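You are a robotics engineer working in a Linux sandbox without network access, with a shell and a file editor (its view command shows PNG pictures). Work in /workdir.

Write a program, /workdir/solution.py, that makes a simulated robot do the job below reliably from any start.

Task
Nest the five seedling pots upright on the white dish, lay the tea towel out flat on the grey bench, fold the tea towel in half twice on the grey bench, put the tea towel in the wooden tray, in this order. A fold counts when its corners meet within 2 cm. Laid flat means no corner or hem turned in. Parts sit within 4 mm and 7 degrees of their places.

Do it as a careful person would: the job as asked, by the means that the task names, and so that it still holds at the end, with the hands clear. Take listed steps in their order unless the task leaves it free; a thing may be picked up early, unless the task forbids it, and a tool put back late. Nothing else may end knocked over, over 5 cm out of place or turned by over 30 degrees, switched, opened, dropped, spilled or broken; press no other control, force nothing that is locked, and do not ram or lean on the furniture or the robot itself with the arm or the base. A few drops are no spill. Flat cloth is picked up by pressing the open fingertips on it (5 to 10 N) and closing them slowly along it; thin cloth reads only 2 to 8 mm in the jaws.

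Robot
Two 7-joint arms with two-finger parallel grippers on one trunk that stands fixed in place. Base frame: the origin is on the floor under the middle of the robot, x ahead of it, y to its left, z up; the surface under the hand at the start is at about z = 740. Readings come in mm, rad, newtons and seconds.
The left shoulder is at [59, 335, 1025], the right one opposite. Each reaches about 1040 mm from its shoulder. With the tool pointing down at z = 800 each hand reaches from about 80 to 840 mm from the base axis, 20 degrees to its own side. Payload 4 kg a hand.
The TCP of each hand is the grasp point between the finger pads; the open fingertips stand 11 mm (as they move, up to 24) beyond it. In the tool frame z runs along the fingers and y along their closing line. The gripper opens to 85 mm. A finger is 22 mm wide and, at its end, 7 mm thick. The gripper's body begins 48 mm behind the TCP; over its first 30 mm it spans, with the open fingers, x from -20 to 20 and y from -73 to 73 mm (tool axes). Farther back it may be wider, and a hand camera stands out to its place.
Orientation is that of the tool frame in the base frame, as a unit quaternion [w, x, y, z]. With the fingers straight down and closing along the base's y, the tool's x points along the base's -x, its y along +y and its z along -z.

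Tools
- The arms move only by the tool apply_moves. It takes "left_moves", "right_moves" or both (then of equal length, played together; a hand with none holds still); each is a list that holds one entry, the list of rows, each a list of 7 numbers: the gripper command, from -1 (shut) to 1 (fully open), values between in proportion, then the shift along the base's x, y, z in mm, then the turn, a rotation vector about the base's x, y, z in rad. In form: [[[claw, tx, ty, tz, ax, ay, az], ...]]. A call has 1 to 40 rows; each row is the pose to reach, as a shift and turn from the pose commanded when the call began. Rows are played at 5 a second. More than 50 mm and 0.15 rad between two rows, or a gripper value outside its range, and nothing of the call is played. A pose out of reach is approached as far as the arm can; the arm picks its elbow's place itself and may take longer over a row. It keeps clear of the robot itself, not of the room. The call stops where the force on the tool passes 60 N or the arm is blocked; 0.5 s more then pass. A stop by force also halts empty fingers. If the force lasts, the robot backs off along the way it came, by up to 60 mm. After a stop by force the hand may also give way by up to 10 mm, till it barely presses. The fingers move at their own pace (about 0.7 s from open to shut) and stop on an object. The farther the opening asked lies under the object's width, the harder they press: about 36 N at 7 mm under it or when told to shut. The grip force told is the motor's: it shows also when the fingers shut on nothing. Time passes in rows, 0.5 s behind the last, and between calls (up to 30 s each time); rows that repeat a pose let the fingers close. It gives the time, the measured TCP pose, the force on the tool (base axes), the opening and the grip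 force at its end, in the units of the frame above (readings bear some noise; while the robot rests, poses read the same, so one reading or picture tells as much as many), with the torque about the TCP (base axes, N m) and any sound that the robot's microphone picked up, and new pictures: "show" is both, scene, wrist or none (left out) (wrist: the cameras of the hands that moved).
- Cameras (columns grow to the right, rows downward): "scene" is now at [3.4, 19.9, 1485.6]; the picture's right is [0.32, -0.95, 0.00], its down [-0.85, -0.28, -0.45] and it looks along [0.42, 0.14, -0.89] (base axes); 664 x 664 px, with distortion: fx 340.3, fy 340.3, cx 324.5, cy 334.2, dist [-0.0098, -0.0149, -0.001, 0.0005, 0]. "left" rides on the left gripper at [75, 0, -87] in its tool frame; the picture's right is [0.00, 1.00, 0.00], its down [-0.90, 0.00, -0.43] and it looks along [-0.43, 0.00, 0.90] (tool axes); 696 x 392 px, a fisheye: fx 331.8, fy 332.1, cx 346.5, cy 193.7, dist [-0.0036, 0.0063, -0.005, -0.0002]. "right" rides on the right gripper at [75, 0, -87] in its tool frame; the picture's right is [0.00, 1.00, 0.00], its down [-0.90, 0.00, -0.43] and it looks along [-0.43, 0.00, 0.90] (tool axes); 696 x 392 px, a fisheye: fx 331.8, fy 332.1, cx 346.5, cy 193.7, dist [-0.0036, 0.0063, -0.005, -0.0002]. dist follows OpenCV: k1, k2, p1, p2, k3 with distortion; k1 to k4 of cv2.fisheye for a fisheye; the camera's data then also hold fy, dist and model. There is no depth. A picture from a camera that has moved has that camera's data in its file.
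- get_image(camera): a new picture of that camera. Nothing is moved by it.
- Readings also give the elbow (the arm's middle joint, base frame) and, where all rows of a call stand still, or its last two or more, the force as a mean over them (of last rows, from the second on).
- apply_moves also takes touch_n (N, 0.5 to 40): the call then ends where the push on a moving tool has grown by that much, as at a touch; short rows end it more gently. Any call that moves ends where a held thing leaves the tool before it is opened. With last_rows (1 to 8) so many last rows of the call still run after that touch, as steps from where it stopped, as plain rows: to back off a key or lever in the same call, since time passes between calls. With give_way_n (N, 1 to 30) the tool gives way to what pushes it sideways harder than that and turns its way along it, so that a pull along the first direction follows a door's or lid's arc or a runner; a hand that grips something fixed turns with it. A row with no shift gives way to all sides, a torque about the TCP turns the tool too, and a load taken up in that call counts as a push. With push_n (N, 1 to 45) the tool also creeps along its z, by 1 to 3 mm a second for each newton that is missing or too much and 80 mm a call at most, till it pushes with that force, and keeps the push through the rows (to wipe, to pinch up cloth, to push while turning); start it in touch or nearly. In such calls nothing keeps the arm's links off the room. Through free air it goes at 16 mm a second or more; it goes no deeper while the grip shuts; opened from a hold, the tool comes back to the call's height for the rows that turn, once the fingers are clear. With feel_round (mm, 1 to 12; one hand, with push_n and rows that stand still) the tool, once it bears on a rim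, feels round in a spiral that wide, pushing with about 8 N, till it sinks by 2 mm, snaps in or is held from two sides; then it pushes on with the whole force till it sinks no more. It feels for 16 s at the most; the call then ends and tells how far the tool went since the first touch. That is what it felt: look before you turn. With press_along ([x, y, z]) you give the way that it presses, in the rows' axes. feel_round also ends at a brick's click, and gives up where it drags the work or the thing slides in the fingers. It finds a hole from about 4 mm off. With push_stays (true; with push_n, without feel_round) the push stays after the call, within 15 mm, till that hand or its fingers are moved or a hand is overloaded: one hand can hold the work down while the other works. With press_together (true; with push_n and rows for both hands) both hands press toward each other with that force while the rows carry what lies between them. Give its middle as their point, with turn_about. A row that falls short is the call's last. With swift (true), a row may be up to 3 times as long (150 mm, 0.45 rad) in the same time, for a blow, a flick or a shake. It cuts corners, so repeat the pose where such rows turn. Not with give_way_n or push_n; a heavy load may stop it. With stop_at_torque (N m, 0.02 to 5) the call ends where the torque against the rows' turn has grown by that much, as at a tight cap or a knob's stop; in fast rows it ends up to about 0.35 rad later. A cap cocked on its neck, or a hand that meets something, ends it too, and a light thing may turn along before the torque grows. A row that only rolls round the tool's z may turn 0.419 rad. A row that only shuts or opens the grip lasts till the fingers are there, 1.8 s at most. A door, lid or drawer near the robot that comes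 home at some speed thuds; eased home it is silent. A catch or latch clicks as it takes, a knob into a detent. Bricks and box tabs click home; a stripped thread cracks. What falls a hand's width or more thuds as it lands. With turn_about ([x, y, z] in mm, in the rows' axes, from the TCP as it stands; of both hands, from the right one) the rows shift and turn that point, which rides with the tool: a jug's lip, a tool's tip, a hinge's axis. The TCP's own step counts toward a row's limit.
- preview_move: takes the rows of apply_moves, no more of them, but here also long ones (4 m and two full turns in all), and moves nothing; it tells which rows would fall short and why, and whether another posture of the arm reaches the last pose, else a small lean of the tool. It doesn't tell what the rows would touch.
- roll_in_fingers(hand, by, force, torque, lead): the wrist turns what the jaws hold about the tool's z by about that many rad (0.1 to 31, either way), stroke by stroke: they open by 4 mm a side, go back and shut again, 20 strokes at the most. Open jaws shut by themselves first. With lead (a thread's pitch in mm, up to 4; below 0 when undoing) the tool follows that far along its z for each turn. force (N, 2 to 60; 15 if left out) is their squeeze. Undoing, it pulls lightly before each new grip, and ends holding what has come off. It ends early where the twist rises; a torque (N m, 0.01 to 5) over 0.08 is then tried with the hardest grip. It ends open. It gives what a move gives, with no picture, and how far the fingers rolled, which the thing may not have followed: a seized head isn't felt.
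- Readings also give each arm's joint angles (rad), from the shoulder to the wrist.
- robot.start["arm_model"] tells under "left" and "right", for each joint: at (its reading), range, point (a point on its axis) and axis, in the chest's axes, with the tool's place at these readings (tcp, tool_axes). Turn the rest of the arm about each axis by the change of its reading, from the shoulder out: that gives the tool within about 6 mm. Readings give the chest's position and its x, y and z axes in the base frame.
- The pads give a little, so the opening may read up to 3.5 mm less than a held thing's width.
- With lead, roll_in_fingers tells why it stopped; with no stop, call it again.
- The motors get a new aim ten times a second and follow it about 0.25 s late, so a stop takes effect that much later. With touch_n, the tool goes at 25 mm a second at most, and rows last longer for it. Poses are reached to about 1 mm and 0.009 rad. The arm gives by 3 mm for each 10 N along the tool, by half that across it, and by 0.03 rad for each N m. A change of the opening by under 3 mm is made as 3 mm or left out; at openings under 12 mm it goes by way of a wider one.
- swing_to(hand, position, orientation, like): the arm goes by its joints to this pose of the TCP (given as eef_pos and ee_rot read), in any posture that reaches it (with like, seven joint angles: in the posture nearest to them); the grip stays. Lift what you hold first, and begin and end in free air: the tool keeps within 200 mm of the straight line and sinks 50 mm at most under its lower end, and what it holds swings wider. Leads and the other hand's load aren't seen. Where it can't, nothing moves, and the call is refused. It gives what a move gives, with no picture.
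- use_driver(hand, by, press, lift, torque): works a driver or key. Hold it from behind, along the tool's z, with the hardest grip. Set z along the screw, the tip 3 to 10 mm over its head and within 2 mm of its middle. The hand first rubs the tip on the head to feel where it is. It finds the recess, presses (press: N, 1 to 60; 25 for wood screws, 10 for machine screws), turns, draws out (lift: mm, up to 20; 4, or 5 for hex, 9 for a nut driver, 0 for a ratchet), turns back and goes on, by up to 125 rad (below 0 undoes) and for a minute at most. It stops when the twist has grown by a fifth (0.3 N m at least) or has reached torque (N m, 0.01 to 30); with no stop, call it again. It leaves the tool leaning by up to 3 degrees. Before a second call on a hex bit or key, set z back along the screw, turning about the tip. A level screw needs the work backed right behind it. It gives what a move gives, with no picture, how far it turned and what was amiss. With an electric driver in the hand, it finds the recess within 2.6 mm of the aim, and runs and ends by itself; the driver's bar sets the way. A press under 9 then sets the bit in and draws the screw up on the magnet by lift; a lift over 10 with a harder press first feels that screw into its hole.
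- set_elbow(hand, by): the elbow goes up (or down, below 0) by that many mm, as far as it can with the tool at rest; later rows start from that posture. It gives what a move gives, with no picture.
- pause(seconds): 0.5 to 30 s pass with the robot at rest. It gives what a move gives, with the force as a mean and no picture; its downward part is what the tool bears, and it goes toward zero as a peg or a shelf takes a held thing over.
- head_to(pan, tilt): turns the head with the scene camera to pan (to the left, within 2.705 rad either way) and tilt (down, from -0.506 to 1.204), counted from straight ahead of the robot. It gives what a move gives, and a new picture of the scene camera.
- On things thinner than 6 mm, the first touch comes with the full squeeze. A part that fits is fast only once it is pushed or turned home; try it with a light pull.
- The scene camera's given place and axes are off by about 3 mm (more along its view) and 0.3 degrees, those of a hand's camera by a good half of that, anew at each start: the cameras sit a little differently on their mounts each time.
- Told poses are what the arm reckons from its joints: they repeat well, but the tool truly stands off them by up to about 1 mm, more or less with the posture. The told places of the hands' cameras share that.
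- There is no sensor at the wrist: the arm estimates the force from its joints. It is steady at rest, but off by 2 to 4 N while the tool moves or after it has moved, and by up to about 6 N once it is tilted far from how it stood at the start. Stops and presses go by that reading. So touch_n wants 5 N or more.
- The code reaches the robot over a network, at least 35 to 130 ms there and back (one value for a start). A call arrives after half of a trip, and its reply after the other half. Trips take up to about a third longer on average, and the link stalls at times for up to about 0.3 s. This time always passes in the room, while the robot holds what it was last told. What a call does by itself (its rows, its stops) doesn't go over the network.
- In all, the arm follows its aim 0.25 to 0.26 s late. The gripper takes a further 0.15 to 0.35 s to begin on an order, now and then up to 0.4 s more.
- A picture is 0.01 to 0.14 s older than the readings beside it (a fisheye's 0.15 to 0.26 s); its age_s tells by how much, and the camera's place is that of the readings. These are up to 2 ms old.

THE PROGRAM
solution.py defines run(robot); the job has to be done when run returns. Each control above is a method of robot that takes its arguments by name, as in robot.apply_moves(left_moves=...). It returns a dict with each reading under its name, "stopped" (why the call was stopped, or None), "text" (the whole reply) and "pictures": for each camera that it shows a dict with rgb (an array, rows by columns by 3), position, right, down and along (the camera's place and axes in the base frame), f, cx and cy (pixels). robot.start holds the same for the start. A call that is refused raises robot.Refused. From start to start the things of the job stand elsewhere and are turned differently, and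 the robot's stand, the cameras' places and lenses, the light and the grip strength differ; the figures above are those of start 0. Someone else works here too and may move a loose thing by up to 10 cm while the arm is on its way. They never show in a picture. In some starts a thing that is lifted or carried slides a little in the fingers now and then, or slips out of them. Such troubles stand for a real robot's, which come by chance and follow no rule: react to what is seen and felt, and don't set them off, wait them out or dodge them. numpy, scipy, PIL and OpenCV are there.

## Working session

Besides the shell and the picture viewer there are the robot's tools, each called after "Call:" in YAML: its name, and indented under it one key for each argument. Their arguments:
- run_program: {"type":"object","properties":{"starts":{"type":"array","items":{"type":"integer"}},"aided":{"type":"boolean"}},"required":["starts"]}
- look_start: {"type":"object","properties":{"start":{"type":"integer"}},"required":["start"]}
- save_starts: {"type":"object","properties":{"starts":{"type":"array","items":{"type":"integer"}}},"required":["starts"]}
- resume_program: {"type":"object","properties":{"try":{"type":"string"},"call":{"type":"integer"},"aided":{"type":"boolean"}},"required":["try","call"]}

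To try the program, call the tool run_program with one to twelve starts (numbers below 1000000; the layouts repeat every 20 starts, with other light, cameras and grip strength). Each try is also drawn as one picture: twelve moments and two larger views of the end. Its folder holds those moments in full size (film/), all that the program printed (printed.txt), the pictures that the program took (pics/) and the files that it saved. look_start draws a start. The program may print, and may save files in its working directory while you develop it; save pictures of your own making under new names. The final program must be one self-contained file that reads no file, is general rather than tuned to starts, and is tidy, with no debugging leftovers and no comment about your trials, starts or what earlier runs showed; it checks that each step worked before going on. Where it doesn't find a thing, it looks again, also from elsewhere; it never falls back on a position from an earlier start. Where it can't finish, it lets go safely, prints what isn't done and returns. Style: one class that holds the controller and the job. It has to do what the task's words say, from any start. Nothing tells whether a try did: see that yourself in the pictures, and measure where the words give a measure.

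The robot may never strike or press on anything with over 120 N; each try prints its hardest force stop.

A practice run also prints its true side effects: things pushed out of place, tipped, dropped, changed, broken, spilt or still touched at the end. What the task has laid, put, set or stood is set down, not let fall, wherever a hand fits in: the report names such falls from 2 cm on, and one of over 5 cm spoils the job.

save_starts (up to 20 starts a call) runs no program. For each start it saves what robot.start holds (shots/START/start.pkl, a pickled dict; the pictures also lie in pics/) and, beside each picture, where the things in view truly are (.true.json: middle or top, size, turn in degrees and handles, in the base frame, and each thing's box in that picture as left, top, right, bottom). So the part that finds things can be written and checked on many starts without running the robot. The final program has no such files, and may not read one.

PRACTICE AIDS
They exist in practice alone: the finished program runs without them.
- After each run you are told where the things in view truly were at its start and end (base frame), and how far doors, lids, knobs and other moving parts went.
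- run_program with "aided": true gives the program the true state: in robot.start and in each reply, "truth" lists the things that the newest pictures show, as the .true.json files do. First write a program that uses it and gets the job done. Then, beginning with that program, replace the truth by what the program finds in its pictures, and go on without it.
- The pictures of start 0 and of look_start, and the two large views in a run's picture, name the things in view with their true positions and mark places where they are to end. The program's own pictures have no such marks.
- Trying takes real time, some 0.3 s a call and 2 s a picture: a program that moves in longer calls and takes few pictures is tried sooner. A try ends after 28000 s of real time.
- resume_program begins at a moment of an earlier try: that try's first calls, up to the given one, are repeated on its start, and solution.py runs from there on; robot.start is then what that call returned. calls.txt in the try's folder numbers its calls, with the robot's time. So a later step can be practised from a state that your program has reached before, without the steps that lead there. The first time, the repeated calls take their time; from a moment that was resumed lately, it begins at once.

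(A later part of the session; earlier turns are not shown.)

View /tmp/a.png

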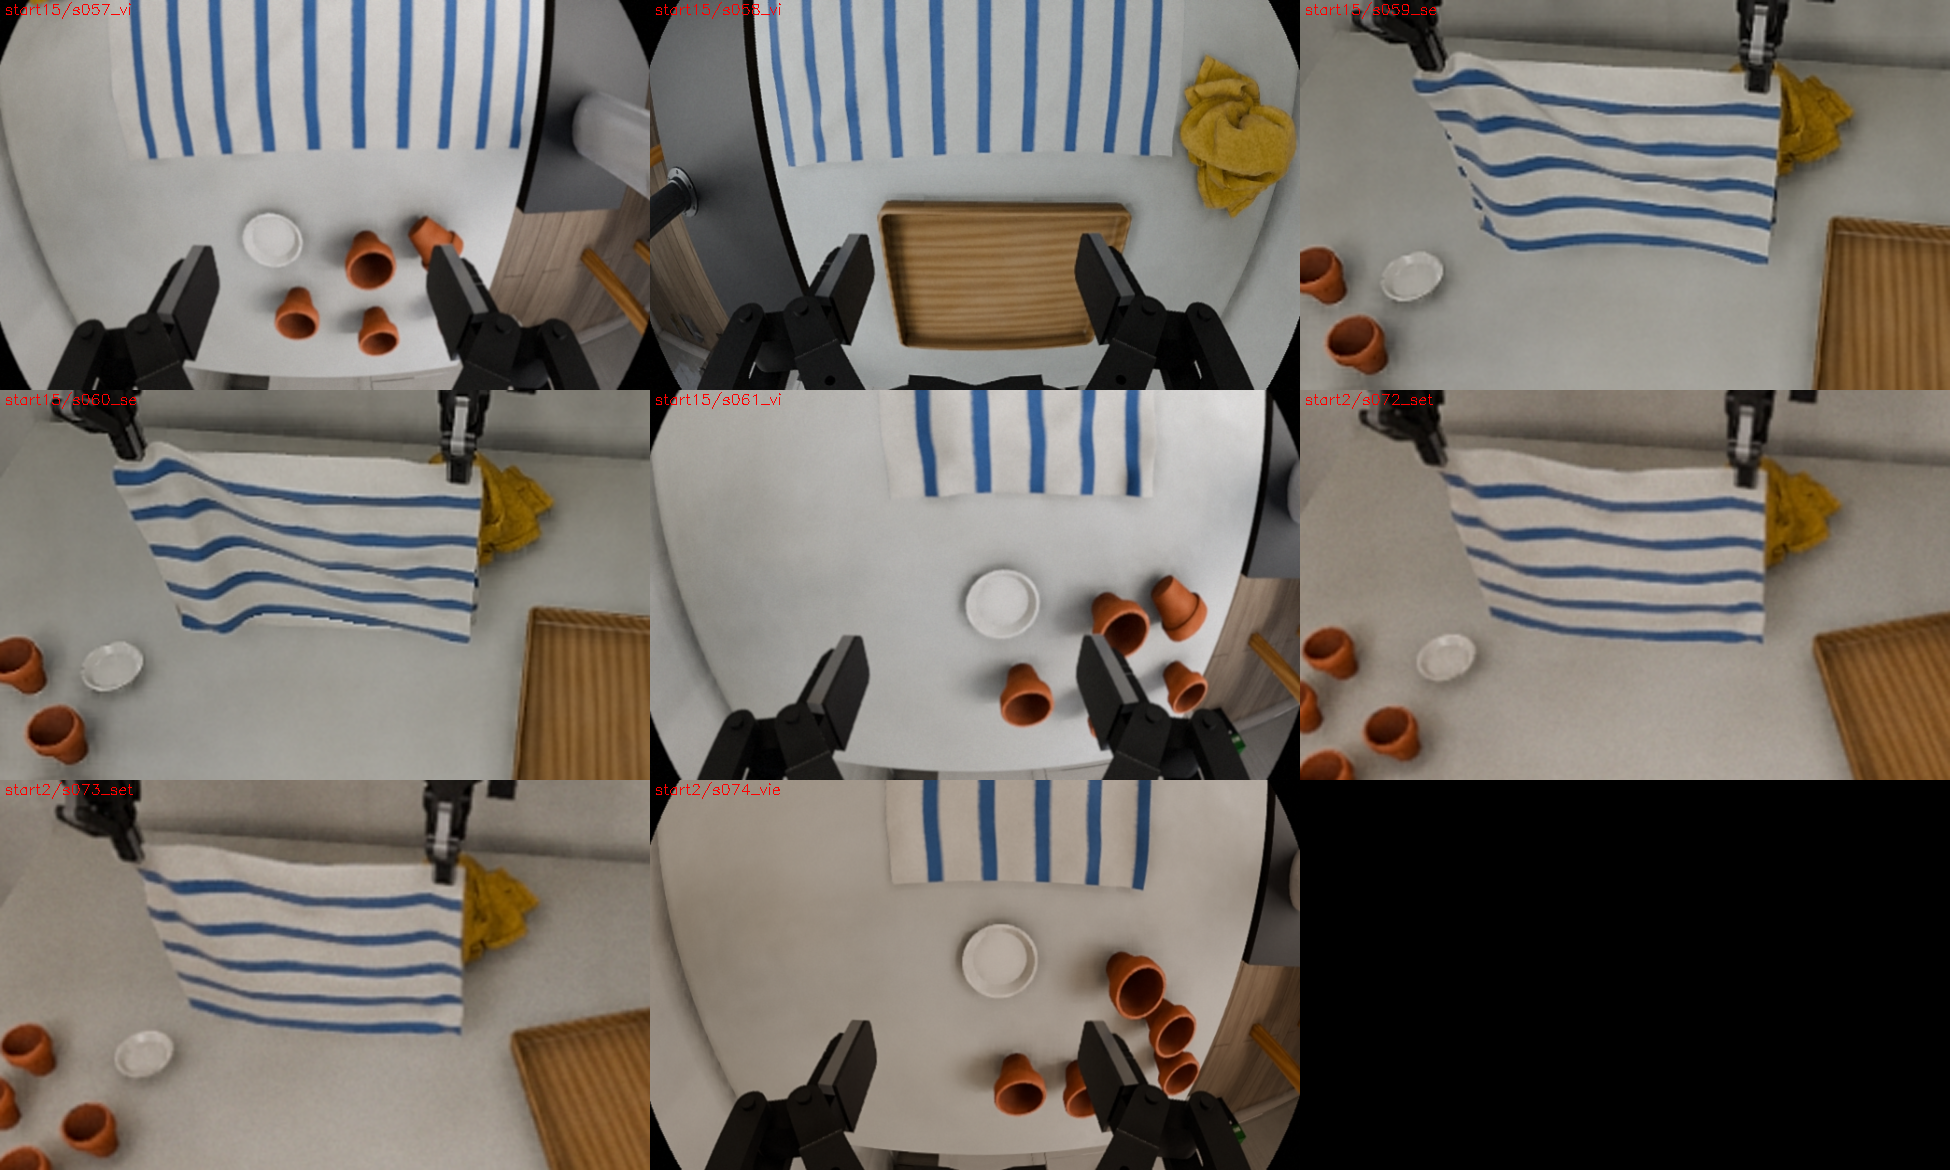

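```bash
cd /workdir; ls; ls dev runs; wc -l dev/main.py dev/x6.py dev/wrap.py; sed -n 1,420p dev/main.py
```

```text
dev
log.txt
pics
runs
shots
solution.py
start0
viz
dev:
base.py
both.py
build.py
col.py
crop.py
dry.py
e1.py
e2.py
e3.py
e4.py
e5.py
e6.py
e7.py
e8.py
folds.py
geo.py
joints.py
lanes.py
main.py
main_v1.py
main_v2.py
main_v3.py
main_v4.py
meas.py
ortho.py
sheet.py
short.py
space.py
t_cls.py
t_cls2.py
t_cls3.py
t_cls4.py
t_diff.py
t_dish.py
t_grad.py
t_held.py
t_hem.py
t_ik.py
t_pots.py
t_self.py
t_set.py
t_tip.py
t_tip2.py
wrap.py
x1.py
x2.py
x3.py
x4.py
x5.py
x6.py

runs:
002_start0
003_start0
004_start0
005_start0
005_start9
006_start9
007_start0
008_start0
009_start0
010_start0
010_start10
010_start18
010_start2
010_start3
010_start4
010_start5
010_start7
011_start0
011_start1
011_start2
011_start3
011_start4
011_start5
012_start11
012_start13
012_start15
012_start16
012_start6
012_start8
013_start11
013_start12
013_start13
013_start14
013_start15
013_start6
014_start0
014_start10
014_start11
014_start12
014_start13
014_start14
014_start15
014_start17
014_start19
014_start4
014_start8
014_start9
015_start14
016_start0
016_start10
016_start11
016_start12
016_start13
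016_start14
016_start15
016_start2
016_start3
016_start4
016_start8
016_start9
017_start0
017_start10
017_start11
017_start12
017_start13
017_start15
017_start19
017_start2
017_start3
017_start4
017_start8
017_start9
018_start0
018_start10
018_start11
018_start12
018_start13
018_start15
018_start19
018_start2
018_start3
018_start4
018_start8
018_start9
  998 dev/main.py
  106 dev/x6.py
  121 dev/wrap.py
 1225 total
"""Nest the seedling pots on the dish, lay the tea towel flat, fold it twice and put it in the tray.

Places and directions in a plane are complex numbers, x + iy in the base frame. A hand's pose is the
place and height of its shut fingertips, the bearing of its camera, its lean and its opening.
"""
from collections import namedtuple
from contextlib import suppress

import cv2
import numpy as np
from scipy import ndimage, optimize
from scipy.spatial.transform import Rotation

HANDS = ("left", "right")
OTHER = {"left": "right", "right": "left"}
SIDE = {"left": 1, "right": -1}
INWARD = {"left": -np.pi / 2, "right": np.pi / 2}
SHOULDER = {"left": 59 + 335j, "right": 59 - 335j}
SHOULDER_Z = 1025.0
TIP = 24.0
WRIST = 334.0
BENCH = 740.0
FOOT = 540 + 0j

POT_RADIUS, POT_HEIGHT, POT_PITCH, POTS = 29.0, 56.0, 18.0, 5
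POT_PARTS = (((8.5, 29.0), (-8.5, 29.0)), ((-8.5, 24.5), (-47.5, 17.0)))
LYING_TILT, LYING_COLLAR = 1.26, 30.0
DISH_RADIUS, DISH_HEIGHT, DISH_FLOOR = 37.0, 12.0, 4.0
LENGTH, WIDTH = 492.0, 340.0
STRIPES, PERIOD, BAND = 10, 49.2, 13.0
PEAK = 2.18
TAIL = 20.0
HEM = {False: BAND / 2, True: PERIOD - BAND / 2}

Corner = namedtuple("Corner", "at axis white out")


class Trouble(Exception):
    """A step did not work."""


def pose(at=np.nan, z=np.nan, yaw=np.nan, lean=np.nan, gap=np.nan):
    """A way point; what is left out stays as it is."""
    return np.array([at, z, yaw, lean, gap], complex)


def heading(angle):
    return np.exp(1j * angle)


def unit(vector):
    return vector / max(abs(vector), 1e-9)


def tilt(lean):
    return Rotation.from_rotvec([lean.imag, -lean.real, 0])


def tool_frame(way):
    """The TCP and the rotation of a pose."""
    turn = tilt(way[3]) * Rotation.from_euler("xz", [np.pi, way[2].real])
    return np.array([way[0].real, way[0].imag, way[1].real]) - turn.apply([0, 0, TIP]), turn


def level(z):
    """The map from places to points of a level plane."""
    return lambda at: np.stack([at.real, at.imag, np.full(np.shape(at), float(z))], -1)


def upright(foot, along):
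    """The map from (length + i height) to points of an upright plane."""
    return lambda at: np.stack([foot.real + along.real * at.real, foot.imag + along.imag * at.real, at.imag], -1)


def grid(u0, u1, v0, v1, step):
    return np.arange(u0, u1 + 0.01, step)[:, None] + 1j * np.arange(v0, v1 + 0.01, step)


def project(pic, points):
    rel = points - pic["position"]
    x, y, z = rel @ pic["right"], rel @ pic["down"], rel @ pic["along"]
    k = pic["dist"]
    if pic["model"] == "fisheye":
        r = np.hypot(x, y) + 1e-9
        t = np.arctan2(r, z)
        scale = t * np.polyval([k[3], k[2], k[1], k[0], 1], t * t) / r
        u, v = x * scale, y * scale
    else:
        a, b = x / np.maximum(z, 1e-3), y / np.maximum(z, 1e-3)
        r2 = np.minimum(a * a + b * b, 2.5)
        scale = np.polyval([k[4], k[1], k[0], 1], r2)
        u = a * scale + 2 * k[2] * a * b + k[3] * (r2 + 2 * a * a)
        v = b * scale + k[2] * (r2 + 2 * b * b) + 2 * k[3] * a * b
    return np.clip(pic["f"] * u + pic["cx"], -9, 9999), np.clip(pic["fy"] * v + pic["cy"], -9, 9999)


def sample(pic, layer, points):
    """A layer of the picture at a 2-D array of points; NaN where they are out of view."""
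    u, v = project(pic, points)
    return cv2.remap(pic[layer], u.astype(np.float32), v.astype(np.float32), cv2.INTER_LINEAR, borderValue=np.nan)


def with_layers(pic):
    """Adds colour layers that are measured against the bench, so light and colour cast drop out."""
    pic = dict(pic, colour=cv2.GaussianBlur(np.asarray(pic["rgb"], np.float32), (0, 0), 0.6) + 4)
    seen = sample(pic, "colour", level(BENCH)(grid(220, 900, -400, 750, 12))).reshape(-1, 3)
    seen = seen[np.all(seen > 0, axis=1)]
    if len(seen) < 50:
        seen = pic["colour"].reshape(-1, 3)
    white = np.median(seen[seen.min(1) >= np.median(seen.min(1))], 0)
    red, green, blue = np.moveaxis(pic["colour"] / white, 2, 0).astype(np.float32)
    dark = np.maximum(red, blue) < 0.22
    pic["light"] = np.log((red + green + blue) / 3)
    pic["red"] = np.log(red / green)
    pic["yellow"] = np.log(green / blue)
    pic["blue"] = np.where(dark, np.nan, np.clip((1 - red / blue) / 0.55, 0, 1)).astype(np.float32)
    return pic


def descend(cost, start, step):
    simplex = start + np.vstack([np.zeros(len(start)), step * np.eye(len(start))])
    return optimize.minimize(cost, start, method="Nelder-Mead", options=dict(initial_simplex=simplex, xatol=0.2))


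def camera_place(pic):
    return complex(*pic["position"][:2])


def fit_rim(pic, layer, guess, z, radius, spread):
    """Fits a circle to where a layer falls off, on the side away from the camera.

    Gives its centre, the height at which it has the known radius, and the share of it that fits.
    """
    centre, size = guess, radius
    for reach in (8, 4):
        rays = unit(centre - camera_place(pic)) * heading(np.linspace(-spread, spread, 60))
        steps = size + np.arange(-reach, reach, 0.25)
        values = sample(pic, layer, level(z)(centre + rays[:, None] * steps))
        if layer == "red":
            values = np.minimum(values, 0.55)
        fall = -ndimage.gaussian_filter1d(np.nan_to_num(values, nan=9), 3, axis=1, order=1)
        edge = centre + rays * steps[fall.argmax(1)]
        fit = optimize.least_squares(lambda p: abs(edge - p[0] - 1j * p[1]) - p[2],
                                     [centre.real, centre.imag, size], loss="cauchy", f_scale=0.5)
        centre, size = complex(*fit.x[:2]), fit.x[2]
    scale = radius / size
    good = (abs(fit.fun) < 1.0) & (fall.max(1) > 0.003)
    return (camera_place(pic) + (centre - camera_place(pic)) * scale,
            pic["position"][2] + (z - pic["position"][2]) * scale, good.mean())


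def ring(inner, outer, step):
    half = step * np.ceil(outer / step)
    r = abs(grid(-half, half, -half, half, step))
    mask = ((r >= inner) & (r <= outer)).astype(np.float32)
    return mask / mask.sum()


def find_pots(pic, z):
    """Places of the pot rims that show at a height."""
    cells = grid(170, 900, -450, 900, 2.0)
    clay = (sample(pic, "red", level(z)(cells)) > 0.45).astype(np.float32)
    inside = cv2.filter2D(clay, -1, ring(0, POT_RADIUS - 2, 2.0))
    score = inside - 0.6 * cv2.filter2D(clay, -1, ring(POT_RADIUS + 1, POT_RADIUS + 7, 2.0))
    pots = []
    while score.max() > 0.55:
        pots.append(cells.flat[score.argmax()])
        score[abs(cells - pots[-1]) < 1.8 * POT_RADIUS] = 0
    return pots


def fit_lying_pot(pic, guess):
    """The middle of a lying pot's collar, the bearing of its mouth, and the share of its outline that fits."""
    clay, circle = pic["red"] > 0.25, heading(np.arange(20) * np.pi / 10)
    parts = [np.vstack([level(z)(radius * circle) for z, radius in part]) for part in POT_PARTS]

    def misfit(p):
        drawn = np.zeros(clay.shape, np.uint8)
        for part in parts:
            points = tilt(-LYING_TILT * heading(p[2] / 30)).apply(part) + [p[0], p[1], BENCH + LYING_COLLAR]
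            cv2.fillConvexPoly(drawn, cv2.convexHull(np.c_[project(pic, points)].round().astype(np.int32)), 1)
        return -clay[drawn > 0].sum() / max(drawn.sum(), 1)

    starts = [np.array([at.real, at.imag, 30 * angle]) for angle in np.arange(8) * np.pi / 4
              for at in [guess + 12 * heading(angle)]]
    fit = min((descend(misfit, start, 8) for start in starts), key=lambda fit: fit.fun)
    return complex(*fit.x[:2]), fit.x[2] / 30, -fit.fun


def find_edge(pic, around):
    """How far ahead the bench begins."""
    cells = around.imag * 1j + grid(130, 260, -150, 150, 1.0)
    light = np.nan_to_num(sample(pic, "light", level(BENCH)(cells)))
    return np.median(cells.real[ndimage.gaussian_filter1d(light, 2, axis=0, order=1).argmax(0), 0])


def find_tray(pic):
    """The tray's middle, its long axis, its length and its width, or None."""
    cells = grid(190, 900, -550, 750, 2.0)
    red, yellow = (sample(pic, layer, level(BENCH + 28)(cells)) for layer in ("red", "yellow"))
    wood = ndimage.binary_opening((red > 0.17) & (red < 0.5) & (yellow > 0.3) & (yellow < 1.0), np.ones((4, 4)))
    labels, _ = ndimage.label(wood)
    for k in np.argsort(-np.bincount(labels.ravel())[1:])[:3]:
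        spots = cells[labels == k + 1]
        centre, size, angle = cv2.minAreaRect(np.c_[spots.real, spots.imag].astype(np.float32))
        if 200 < min(size) < 275 and 280 < max(size) < 350:
            axis = heading(np.radians(angle)) * (1 if size[0] > size[1] else 1j)
            return complex(*centre), axis * np.sign(axis.real), max(size), min(size)
    return None


def find_dish(pic, around, reach):
    """The best match for a colourless disc that is lighter than its surround all the way round."""
    cells = around + grid(-reach - 45, reach + 45, -reach - 45, reach + 45, 1.5)
    points = level(BENCH + DISH_HEIGHT)(cells)
    light = sample(pic, "light", points)
    plain = (abs(sample(pic, "red", points)) < 0.15) & (light > -0.8)
    light = cv2.GaussianBlur(np.where(plain, light, np.nan), (0, 0), 0.8)
    steps = []
    for ray in heading(np.arange(24) * np.pi / 12):
        inner, outer = (ray * r / 1.5 for r in (DISH_RADIUS - 3, DISH_RADIUS + 3))
        steps.append(np.roll(light, (-round(inner.real), -round(inner.imag)), (0, 1))
                     - np.roll(light, (-round(outer.real), -round(outer.imag)), (0, 1)))
    score = np.clip(np.nan_to_num(steps), -0.1, 0.06).mean(0) / 0.06
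    score[cv2.filter2D(plain.astype(np.float32), -1, ring(0, DISH_RADIUS - 4, 1.5)) < 0.9] = 0
    score[abs(cells - around) > reach] = 0
    return cells.flat[score.argmax()], score.max()


def stripe_depth(at, count, width):
    """How far inside the stripes a place is; the first stripe runs from 0 to i * width."""
    nearest = np.clip(np.round(at.real / PERIOD), 0, count - 1) * PERIOD
    return np.minimum(BAND / 2 - abs(at.real - nearest), abs(width) / 2 - abs(at.imag - width / 2))


def find_stripes(pic, plane, count, width, window, guess, reach, angles):
    """Fits the part of the stripe pattern inside a window.

    Gives the end of the first stripe, the direction across the stripes, and how well they fit (0 to 1).
    """
    step = 3.0
    cells = grid(*window, step)
    middle = cells.mean()
    pattern = np.clip(stripe_depth(cells, count, width) / 2, -1, 1).astype(np.float32)
    reach = step * round(reach / step)
    wide = grid(window[0] - reach, window[1] + reach, window[2] - reach, window[3] + reach, step)
    best = (-np.inf,)
    for angle in angles:
        blue = np.nan_to_num(sample(pic, "blue", plane(guess + heading(angle) * (wide - middle))))
        _, score, _, (j, i) = cv2.minMaxLoc(cv2.matchTemplate(blue, pattern, cv2.TM_CCORR))
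        if score > best[0]:
            best = score, guess + heading(angle) * (wide[i, j] - cells[0, 0]), angle
    cells = grid(*window, 1.5)
    depth = stripe_depth(cells, count, width)
    pattern = np.clip(depth / 2, -1, 1)
    arm = abs(cells[0, 0] - middle)

    def seen(p):
        return np.nan_to_num(sample(pic, "blue", plane(complex(p[0], p[1]) + heading(p[2] / arm) * (cells - middle))))

    fit = descend(lambda p: -(seen(p) * pattern).mean(), np.array([best[1].real, best[1].imag, best[2] * arm]), 3)
    blue = seen(fit.x) > 0.5
    quality = blue[depth > 2.5].mean() - blue[depth < -3].sum() / (depth > 0).sum()
    axis = heading(fit.x[2] / arm)
    return complex(*fit.x[:2]) - axis * middle, axis, quality


def sharp_rise(profile):
    """The highest rise near the middle of a profile, over and above the slope beside it."""
    smooth = ndimage.uniform_filter1d(profile, 4)
    rise = smooth[6:] - smooth[:-6]
    return (rise[6:-6] - np.maximum(np.minimum(rise[:-12], rise[12:]), 0)).max()


def white_corner(pic, tip, axis, side):
    """Whether both edges of a white corner show at a place, and whether they run on right to its tip."""
    cells = grid(-14, 28, -14, 66, 1.0)
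    points = level(BENCH + 2)(tip + axis * (cells.real + 1j * side * cells.imag))
    light, red, yellow = (sample(pic, layer, points) for layer in ("light", "red", "yellow"))
    if not (light[16:] > np.median(light[-4:]) - 0.45).all() or yellow[16:].max() > 0.4:
        return False, False
    cloth = light + 2 * red + yellow
    edges = sharp_rise(cloth[18:, :29].mean(0)), sharp_rise(cloth[:29, 22:].mean(1))
    ends = sharp_rise(cloth[16:29, :29].mean(0)), sharp_rise(cloth[:29, 16:29].mean(1))
    return min(edges) > 0.01, sum(ends) > min(sum(edges) / 2, 0.04)


def find_corner(pic, guess, side, bearings, reach, least=0.6):
    """A corner of the towel: its place, its long edge's direction, whether its hem is white and its tip lies out."""
    window = (-51, 60, *sorted((-30 * side, 70 * side)))
    end, axis, quality = find_stripes(pic, level(BENCH + 2), 2, side * WIDTH, window, guess, reach, bearings)
    if quality < least:
        raise Trouble("a corner of the towel does not show")
    white, out = map(bool, white_corner(pic, end - axis * HEM[True], axis, side))
    if not white:
        tip = level(BENCH + 2)(end + axis * grid(-3, 3, *sorted((4 * side, 14 * side)), 1.0))
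        out = bool(sample(pic, "blue", tip).mean() > 0.5)
    return Corner(end - axis * HEM[white], axis, white, out)


def lies_flat(hems):
    """Whether all four tips lie out, a full length and width apart, with one white hem and one blue."""
    if len(hems) < 2:
        return False
    far, near = hems[1], hems[-1]
    return (all(corner.out for hem in hems.values() for corner in hem.values())
            and all(abs(abs(far[hand].at - near[hand].at) - LENGTH) < 12 and far[hand].white != near[hand].white for hand in HANDS)
            and all(abs(abs(hem["left"].at - hem["right"].at) - WIDTH) < 14 for hem in hems.values())
            and far["left"].white == far["right"].white)


def hanging_outline(before, after, plane, cells):
    """For each column of an upright plane, how far down the cloth has come between two pictures."""
    points = plane(cells)
    old, new = (np.sqrt(np.exp(sample(pic, "light", points))) * 2 for pic in (before, after))
    plain = [(sample(pic, "red", points) < 0.2) & (sample(pic, "yellow", points) < 0.35) for pic in (before, after)]
    blue = sample(after, "blue", points) > 0.5
    change = new - old * np.nanmedian(new / old)
    sharp, busy = (np.nan_to_num(ndimage.gaussian_gradient_magnitude(layer, 1.2)) for layer in (change, old))
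    sharp = (sharp > max(0.008, 3.5 * np.median(sharp)) + 0.2 * busy) & ndimage.binary_erosion(plain[1], iterations=4)
    cloth = ndimage.binary_opening(sharp | plain[1] & (abs(change) > 0.2) | blue, np.ones((2, 2)))
    labels, _ = ndimage.label(ndimage.binary_dilation(cloth, iterations=2))
    joined = np.bincount(labels.ravel(), (blue | cloth & (cells.imag > cells.imag.max() - 45)).ravel()) > 30
    return np.where(joined[labels] & cloth, cells.imag + 3, np.inf).min(1)


def lowest_tip(outlines, heights, eye, plane, cells):
    """The lowest tip of a cloth that was seen at three heights, or None; a nearer tip seems to sink faster."""
    across, last = cells.real[:, 0], outlines[-1]
    tips = []
    for k in np.flatnonzero((last == ndimage.minimum_filter1d(last, 31)) & (last < last.min() + 40)):
        column = across[(abs(across - across[k]) < 15) & (last < last[k] + 3)].mean()
        seen = np.array([outline[abs(across - column) < 9].min() for outline in outlines])
        if np.isfinite(seen).all() and abs(seen[0] + seen[2] - 2 * seen[1]) < 7:
            depth = (heights[0] - heights[2]) / max(seen[0] - seen[2], 1)
            if 0.45 < depth < 1.6:
                tips.append(eye + depth * (plane(np.array(column + 1j * seen[2])) - eye))
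    return min(tips, key=lambda tip: tip[2], default=None)


class Job:
    def __init__(self, robot):
        self.robot = robot
        self.now = robot.start
        self.yaw = {hand: np.pi for hand in HANDS}
        self.gap = {hand: 85.0 for hand in HANDS}
        self.nested = 0
        self.skew = 0

    # Moving and looking

    def state(self, hand):
        w, x, y, z = self.now[hand + "_ee_rot"]
        turn = Rotation.from_quat([x, y, z, w])
        axis = turn.apply([0, 0, 1])
        tip = np.array(self.now[hand + "_eef_pos"]) + TIP * axis
        lean = unit(complex(*axis[:2])) * np.arccos(np.clip(-axis[2], -1, 1))
        side = complex(*(tilt(lean).inv() * turn).apply([1, 0, 0])[:2])
        self.yaw[hand] += np.angle(side / heading(self.yaw[hand]))
        return pose(complex(*tip[:2]), tip[2], self.yaw[hand], lean, self.gap[hand])

    def place(self, hand):
        return self.state(hand)[0]

    def height(self, hand):
        return self.state(hand)[1].real

    def opening(self, hand):
        return self.now[hand + "_finger_gap"]

    def move(self, ways, step=44.0, hold=0, **options):
        """Takes the hands together through their way points; False where the robot stopped early."""
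        goals, legs = {hand: self.state(hand) for hand in ways}, []
        for k in range(max(map(len, ways.values()))):
            points = {hand: way[min(k, len(way) - 1)] for hand, way in ways.items()}
            goals = {hand: np.where(np.isnan(points[hand]), goals[hand], points[hand]) for hand in ways}
            legs.append(goals)
        while legs:
            rows = [{hand: self.state(hand) for hand in ways}]
            while legs and len(rows) <= 34:
                here, there = rows[-1], legs[0]
                change = [abs(there[hand] - here[hand]) for hand in ways]
                count = int(np.ceil(max(max(np.hypot(c[0], c[1]) / step, (c[2] + c[3]) / 0.14, 1) for c in change)))
                fits = min(count, 35 - len(rows))
                rows += [{hand: here[hand] + (there[hand] - here[hand]) * (k + 1) / count for hand in ways}
                         for k in range(fits)]
                if fits == count:
                    legs.pop(0)
            if not self.play(rows + ([] if legs else rows[-1:] * hold), options):
                return False
            if legs and self.miss(rows[-1]) > 40:
                raise Trouble("a pose is out of reach")
        if not options and self.miss(goals) > 25:
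            raise Trouble("a pose is out of reach")
        return True

    def play(self, rows, options):
        moves = {}
        for hand in rows[0]:
            start, facing = tool_frame(rows[0][hand])
            lines = []
            for row in rows[1:]:
                tcp, turn = tool_frame(row[hand])
                claw = np.clip(row[hand][4].real / 42.5 - 1, -1, 1)
                lines.append([float(x) for x in (claw, *(tcp - start), *(turn * facing.inv()).as_rotvec())])
            moves[hand + "_moves"] = [lines]
        try:
            self.now = self.robot.apply_moves(**moves, **options)
        except self.robot.Refused as refusal:
            raise Trouble(f"a move was refused: {refusal}") from refusal
        for hand, last in rows[-1].items():
            self.gap[hand] = last[4].real
            self.yaw[hand] = (self.yaw[hand] + last[2].real) / 2
        if "left the tool" in (self.now["stopped"] or ""):
            raise Trouble("what the hand held slipped out")
        return not self.now["stopped"]

    def miss(self, goals):
        return max(np.hypot(*abs(self.state(hand) - goal)[:2]) for hand, goal in goals.items())
```

```bash
cd /workdir; sed -n 420,720p dev/main.py
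```

```text
    def go(self, hand, *way, **options):
        return self.move({hand: way}, **options)

    def travel(self, ways, **options):
        """A move that nothing should stop."""
        if not self.move(ways, **options):
            raise Trouble(self.now["stopped"])

    def look(self, camera):
        return with_layers(self.robot.get_image(camera=camera)["pictures"][camera])

    def lean_for(self, hand, at, z, toward, lean=0):
        """Adds to a lean the least in one direction with which a hand reaches a place."""
        for angle in sorted(np.arange(-10, 20) * 0.05, key=abs):
            total = lean + angle * toward
            wrist = at - WRIST * np.sin(abs(total)) * unit(total) - SHOULDER[hand]
            if 262 < np.hypot(abs(wrist), z + WRIST * np.cos(abs(total)) - SHOULDER_Z) < 700:
                return total
        raise Trouble("a place is out of reach")

    def over(self, hand, at, z, yaw, gap=np.nan, lean=0):
        """A pose whose closing line stays level, leaning as far as the reach needs."""
        return pose(at, z, yaw, self.lean_for(hand, at, z, heading(yaw), lean), gap)

    def reaching(self, hand, at, z, yaw, lean):
        """A pose that leans further, in line with the arm, where the reach needs it."""
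        return pose(at, z, yaw, self.lean_for(hand, at, z, unit(at - SHOULDER[hand]), lean))

    def rise(self, hand, z):
        return pose(z=max(z, self.height(hand)))

    def twisted(self, hand):
        joints = self.now[hand + "_joint angles"]
        return joints[1] < -0.15 or abs(joints[2]) > 1.1

    def unwind(self, hand):
        """Turns a nearly upright upper arm back about its own axis; the hand stays where it is."""
        joints = self.now[hand + "_joint angles"]
        if abs(joints[2]) > 0.4:
            like = [float(np.angle(heading(joints[0] - joints[2]))), abs(joints[1]), 0.0, *joints[3:]]
            with suppress(self.robot.Refused):
                self.now = self.robot.swing_to(hand=hand, position=self.now[hand + "_eef_pos"],
                                               orientation=self.now[hand + "_ee_rot"], like=like)

    def park(self, *hands):
        for hand in filter(self.twisted, hands):
            self.go(hand, self.rise(hand, 930), pose(370 + 440j * SIDE[hand], 1040, -1.2 * SIDE[hand], 0, 85))
            self.unwind(hand)
        self.travel({hand: [self.rise(hand, 930), pose(450 + 560j * SIDE[hand], 1000, -1.2 * SIDE[hand], 0, 85)]
                     for hand in hands})

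    def locate_tray(self):
        for pan, nod in ((0.1, 1.0), (-0.25, 1.1), (0.4, 0.9)):
            self.now = self.robot.head_to(pan=pan, tilt=nod)
            self.tray = find_tray(self.look("scene"))
            if self.tray:
                return
        for at in (450 - 250j, 450 + 0j):
            self.travel({"right": [self.over("right", at, 1080, INWARD["right"], 85)]}, hold=1)
            self.tray = find_tray(self.look("right"))
            self.park("right")
            if self.tray:
                return
        raise Trouble("the tray does not show")

    # The pots

    def stack_top(self, count):
        return BENCH + DISH_FLOOR + POT_HEIGHT + POT_PITCH * (count - 1)

    def rim(self, pic, layer, guess, z, radius, spread):
        """Fits a rim in a picture of the left hand, allowing for how its camera sits."""
        centre, z, share = fit_rim(pic, layer, guess, z, radius, spread)
        return centre - self.skew * heading(self.yaw["left"]), z, share

    def overview(self, around):
        self.travel({"left": [self.rise("left", 900), self.over("left", around - 20j, 1050, -np.pi / 2, 85)]}, hold=1)
        return self.look("left")

    def locate_dish(self):
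        """Finds the dish from two opposite sides, which also shows how far off the camera sits."""
        self.now = self.robot.head_to(pan=0.25, tilt=1.0)
        pots = find_pots(self.look("scene"), BENCH + POT_HEIGHT)
        around = np.mean(pots) if pots else 450 + 450j
        for shift in (80, 100 - 120j, 100 + 120j, -60):
            pic = self.overview(around + shift)
            self.dish, score = find_dish(pic, around, 300)
            if score > 0.7:
                break
        else:
            raise Trouble("the dish does not show")
        self.edge = find_edge(pic, camera_place(pic))
        self.skew, seen = 0, []
        for yaw in (-np.pi / 2, np.pi / 2):
            self.travel({"left": [pose(self.dish - 50 * heading(yaw), 850, yaw, 0)]}, hold=2)
            pic = self.look("left")
            self.dish, _ = find_dish(pic, self.dish, 110)
            seen.append(self.rim(pic, "light", self.dish, BENCH + DISH_HEIGHT, DISH_RADIUS, 2.6)[0])
        if abs(seen[1] - seen[0]) < 12:
            self.dish, self.skew = np.mean(seen), (seen[1] - seen[0]) / 2j

    def locate_stack(self, pic):
        """Follows the dish if it has been moved, and counts the pots on it by the height of the top rim."""
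        if self.nested:
            top = self.stack_top(self.nested)
            fits = [self.rim(pic, "red", pot, top, POT_RADIUS, 2.2) for pot in find_pots(pic, top) if abs(pot - self.dish) < 110]
            fits = [fit for fit in fits if fit[2] > 0.6 and fit[1] < self.height("left") - 10]
            if not fits:
                raise Trouble("the stack does not show")
            centre, z, _ = min(fits, key=lambda fit: abs(fit[0] - self.dish) + 3 * abs(fit[1] - top))
            self.nested = int(np.clip(round((z - self.stack_top(0)) / POT_PITCH), 1, POTS))
        else:
            centre, score = find_dish(pic, self.dish, 110)
            if score < 0.6:
                raise Trouble("the dish does not show")
            centre = self.rim(pic, "light", centre, BENCH + DISH_HEIGHT, DISH_RADIUS, 2.6)[0]
        if abs(centre - self.dish) > 6:
            self.dish = centre

    def loose_pots(self, pic):
        pots = [pot for pot in find_pots(pic, BENCH + POT_HEIGHT) if abs(pot - self.dish) > 55]
        return sorted(pots, key=lambda pot: abs(pot - self.dish))

    def nest_pots(self):
        self.locate_dish()
        pots = []
        for attempt in range(4 * POTS):
            try:
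                if self.nested == POTS:
                    self.travel({"left": [pose(self.dish - 55 * heading(self.yaw["left"]), self.stack_top(POTS) + 50)]}, hold=1)
                    self.locate_stack(self.look("left"))
                    if self.nested == POTS:
                        return
                if not pots:
                    pots = self.loose_pots(self.overview(self.dish - 70 + 50j + (attempt > 0) * 110 * heading(attempt)))
                if pots:
                    self.set_pot(self.take_pot(pots.pop(0), pots))
            except Trouble as trouble:
                print("Trying a pot again:", trouble)
                pots = []
        raise Trouble("not all pots could be nested")

    def take_pot(self, pot, others):
        others = np.array([*others, self.dish])

        def room(yaw):
            fingers = pot + heading(yaw) * np.array([11 + 48j, -11 + 48j, 11 - 48j, -11 - 48j])
            return min(abs(fingers[:, None] - others).min(), POT_RADIUS + 22) - abs(yaw)

        yaw = max(np.linspace(-np.pi / 2, np.pi / 2, 13), key=room)
        rim = BENCH + POT_HEIGHT
        clear = max(rim, self.stack_top(self.nested)) + 25
        self.travel({"left": [self.rise("left", clear), self.over("left", pot, clear, yaw, 74), pose(z=rim + 35)]}, hold=1)
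        pic = self.look("left")
        near = [seen for seen in find_pots(pic, rim) if abs(seen - pot) < 25]
        if not near:
            raise Trouble("the pot has moved")
        pot, z, share = self.rim(pic, "red", near[0], rim, POT_RADIUS, 1.8)
        if share < 0.6 or abs(z - rim) > 12:
            self.stand_up(pic, near[0], others)
            raise Trouble("the pot was not upright")
        self.travel({"left": [self.over("left", pot, rim + 8, yaw)]})
        self.go("left", pose(pot, rim - 17), step=5, touch_n=8)
        if self.height("left") < rim - 12:
            self.go("left", pose(gap=52))
        if not self.has_pot():
            self.go("left", pose(gap=74))
            raise Trouble("the pot was missed")
        return yaw

    def stand_up(self, pic, pot, others):
        """Takes a lying pot by its collar with the hand leaning, and tips it upright onto a free spot."""
        collar, mouth, share = fit_lying_pot(pic, pot)
        if share < 0.94:
            return
        clear = self.stack_top(POTS) + 40
        mouth = (mouth + 2.3) % (2 * np.pi) - 2.3

        def grip(at, z, yaw, lean, beyond):
            return pose(at + beyond * np.sin(lean) * heading(yaw), z - beyond * np.cos(lean), yaw, lean * heading(yaw))

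        z, lean = BENCH + LYING_COLLAR, -0.4
        self.travel({"left": [pose(z=clear), pose(collar, clear, mouth, 0, 78), grip(collar, z, mouth, lean, -45)]})
        self.go("left", grip(collar, z, mouth, lean, 12), step=5, touch_n=10)
        self.go("left", pose(gap=52))
        if not self.has_pot():
            self.go("left", pose(gap=78))
            return
        spots = (self.dish + grid(-230, -30, 40, 170, 10.0)).ravel()
        spots = spots[abs(spots + 300j - SHOULDER["left"]) < 680]
        spot = spots[abs(spots[:, None] - others).min(1).argmax()]
        z, yaw = BENCH + POT_HEIGHT - 8.5, -np.pi / 2
        self.travel({"left": [pose(z=clear), grip(spot, clear + 12, yaw, lean, 12),
                              grip(spot, clear, yaw, lean + LYING_TILT, 12), grip(spot, z + 15, yaw, lean + LYING_TILT, 12)]})
        self.go("left", pose(z=self.height("left") - 18), step=3, touch_n=5)
        self.go("left", pose(gap=76))
        self.travel({"left": [grip(spot, z, yaw, lean + LYING_TILT, -50), pose(z=clear)]}, step=25)

    def has_pot(self):
        return 54.5 < self.opening("left") < 62

    def set_pot(self, yaw):
        carry = max(self.stack_top(self.nested), BENCH + POT_HEIGHT) + POT_HEIGHT - 3
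        self.travel({"left": [pose(z=carry), pose(self.dish - 55 * heading(yaw), carry, yaw, 0)]}, hold=1)
        self.locate_stack(self.look("left"))
        if not self.has_pot():
            raise Trouble("the pot slipped out")
        seat = self.stack_top(self.nested + 1) - 17
        self.travel({"left": [pose(self.dish, carry, yaw, 0)]})
        self.go("left", pose(self.dish, seat - 4, yaw, 0), step=5, touch_n=5)
        self.go("left", pose(gap=72))
        self.travel({"left": [pose(z=seat + 45)]})
        self.nested += 1

    # Holding cloth

    def press(self, spots, gap, push=9.0, layers=1):
        """Presses the fingertips on the cloth; spots holds a place, a yaw and a lean for each hand."""
        touch = np.interp(gap, [0, 30, 45, 60, 85], [1.5, 1, -0.5, -3.7, -12]) + BENCH + 2.5 * layers
        self.travel({hand: [self.over(hand, at, touch + z, yaw, gap, lean) for z in (45, 5)]
                     for hand, (at, yaw, lean) in spots.items()})
        self.bear_down(spots, push)

    def bear_down(self, hands, push):
        for _ in range(4):
            self.move({hand: [pose()] for hand in hands}, hold=2, push_n=push)
            if all(self.now[hand + "_contact_force"][2] > push - 3 for hand in hands):
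                return

    def shut(self, hands, push, steps=1, shift=0):
        """Closes the pressed fingers in steps, while the hands move on by a shift."""
        shares = np.arange(1, steps + 1) / steps
        self.move({hand: [pose(self.place(hand) + share * shift, gap=self.gap[hand] * (1 - share) * (share < 0.85))
                          for share in shares if share < 0.85 or share == 1] for hand in hands},
                  hold=3 * (steps > 1), push_n=push)

    def pinch(self, spots, gap, push=9.0, steps=1, **options):
        self.press(spots, gap, push, **options)
        self.shut(spots, push, steps)

    def holds(self, hand):
        return self.opening(hand) > 1.1

    def carry(self, ways, **options):
        self.travel(ways, **options)
        if not all(map(self.holds, ways)):
            raise Trouble("the towel slipped out")

    def pair(self, middle, half, z, lean=0):
        """Poses of both hands side by side, their cameras toward each other."""
        return [self.reaching(hand, middle + 1j * SIDE[hand] * half, z, INWARD[hand], lean) for hand in HANDS]

    def carry_pairs(self, pairs, **options):
        self.carry(dict(zip(HANDS, zip(*pairs))), **options)

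    # Laying the towel flat

    def grab_heap(self, hand):
        cells = grid(self.edge, 760, -450, 700, 3.0)
        spots = cells[sample(self.look("scene"), "blue", level(BENCH + 20)(cells)) > 0.5]
        at = spots[abs(spots - spots.mean()).argmin()]
        yaw = INWARD[hand] / 2
        self.travel({hand: [self.over(hand, at, 950, yaw, 60), self.over(hand, at, 830, yaw)]})
        self.go(hand, pose(z=BENCH - 8), step=5, touch_n=5)
        self.move({hand: [pose(gap=0)]}, push_n=7)
        self.carry({hand: [pose(z=950), pose(z=1150, lean=0.7 * unit(at - SHOULDER[hand]))]}, step=35)

    def hoist(self, holder, at, z):
        high = heading(-1.2 * SIDE[holder])
        self.carry({holder: [pose(at, z, np.angle(high), 1.5 * high)]}, step=35)
        self.unwind(holder)

    def find_tip(self, holder, facing):
        """Lowers the hanging towel in steps before the other hand's camera, till its lowest tip is located."""
        taker = OTHER[holder]
        self.hoist(holder, FOOT, 1610)
        self.travel({taker: [pose(FOOT - 170 * facing, 935, np.angle(facing), 1.58 * facing, 85)]}, hold=8)
        pic = self.look(taker)
        plane, cells = upright(FOOT, 1j * facing), grid(-180, 180, 850, 1050, 1.5)
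        outlines, heights = [], []
        for z in range(1570, 1000, -40):
            self.carry({holder: [pose(FOOT, z)]}, step=20, hold=2)
            before, pic = pic, self.look(taker)
            outlines.append(hanging_outline(before, pic, plane, cells))
            heights.append(self.height(holder))
            tip = lowest_tip(outlines[-3:], heights[-3:], pic["position"], plane, cells) if len(heights) > 2 else None
            if tip is not None and 890 < tip[2] < 1030:
                return complex(*tip[:2]), tip[2]
            if outlines[-1].min() < 865:
                break
        return None

    def take_lowest(self, holder):
        """Hangs the towel from one hand and takes its lowest corner with the other; gives the length between."""
        taker = OTHER[holder]
        for bearing in (1.3, 1.5, 1.2, 1.4):
            facing = heading(-bearing * SIDE[taker])
            tip = self.find_tip(holder, facing)
            if tip is None:
                continue
```

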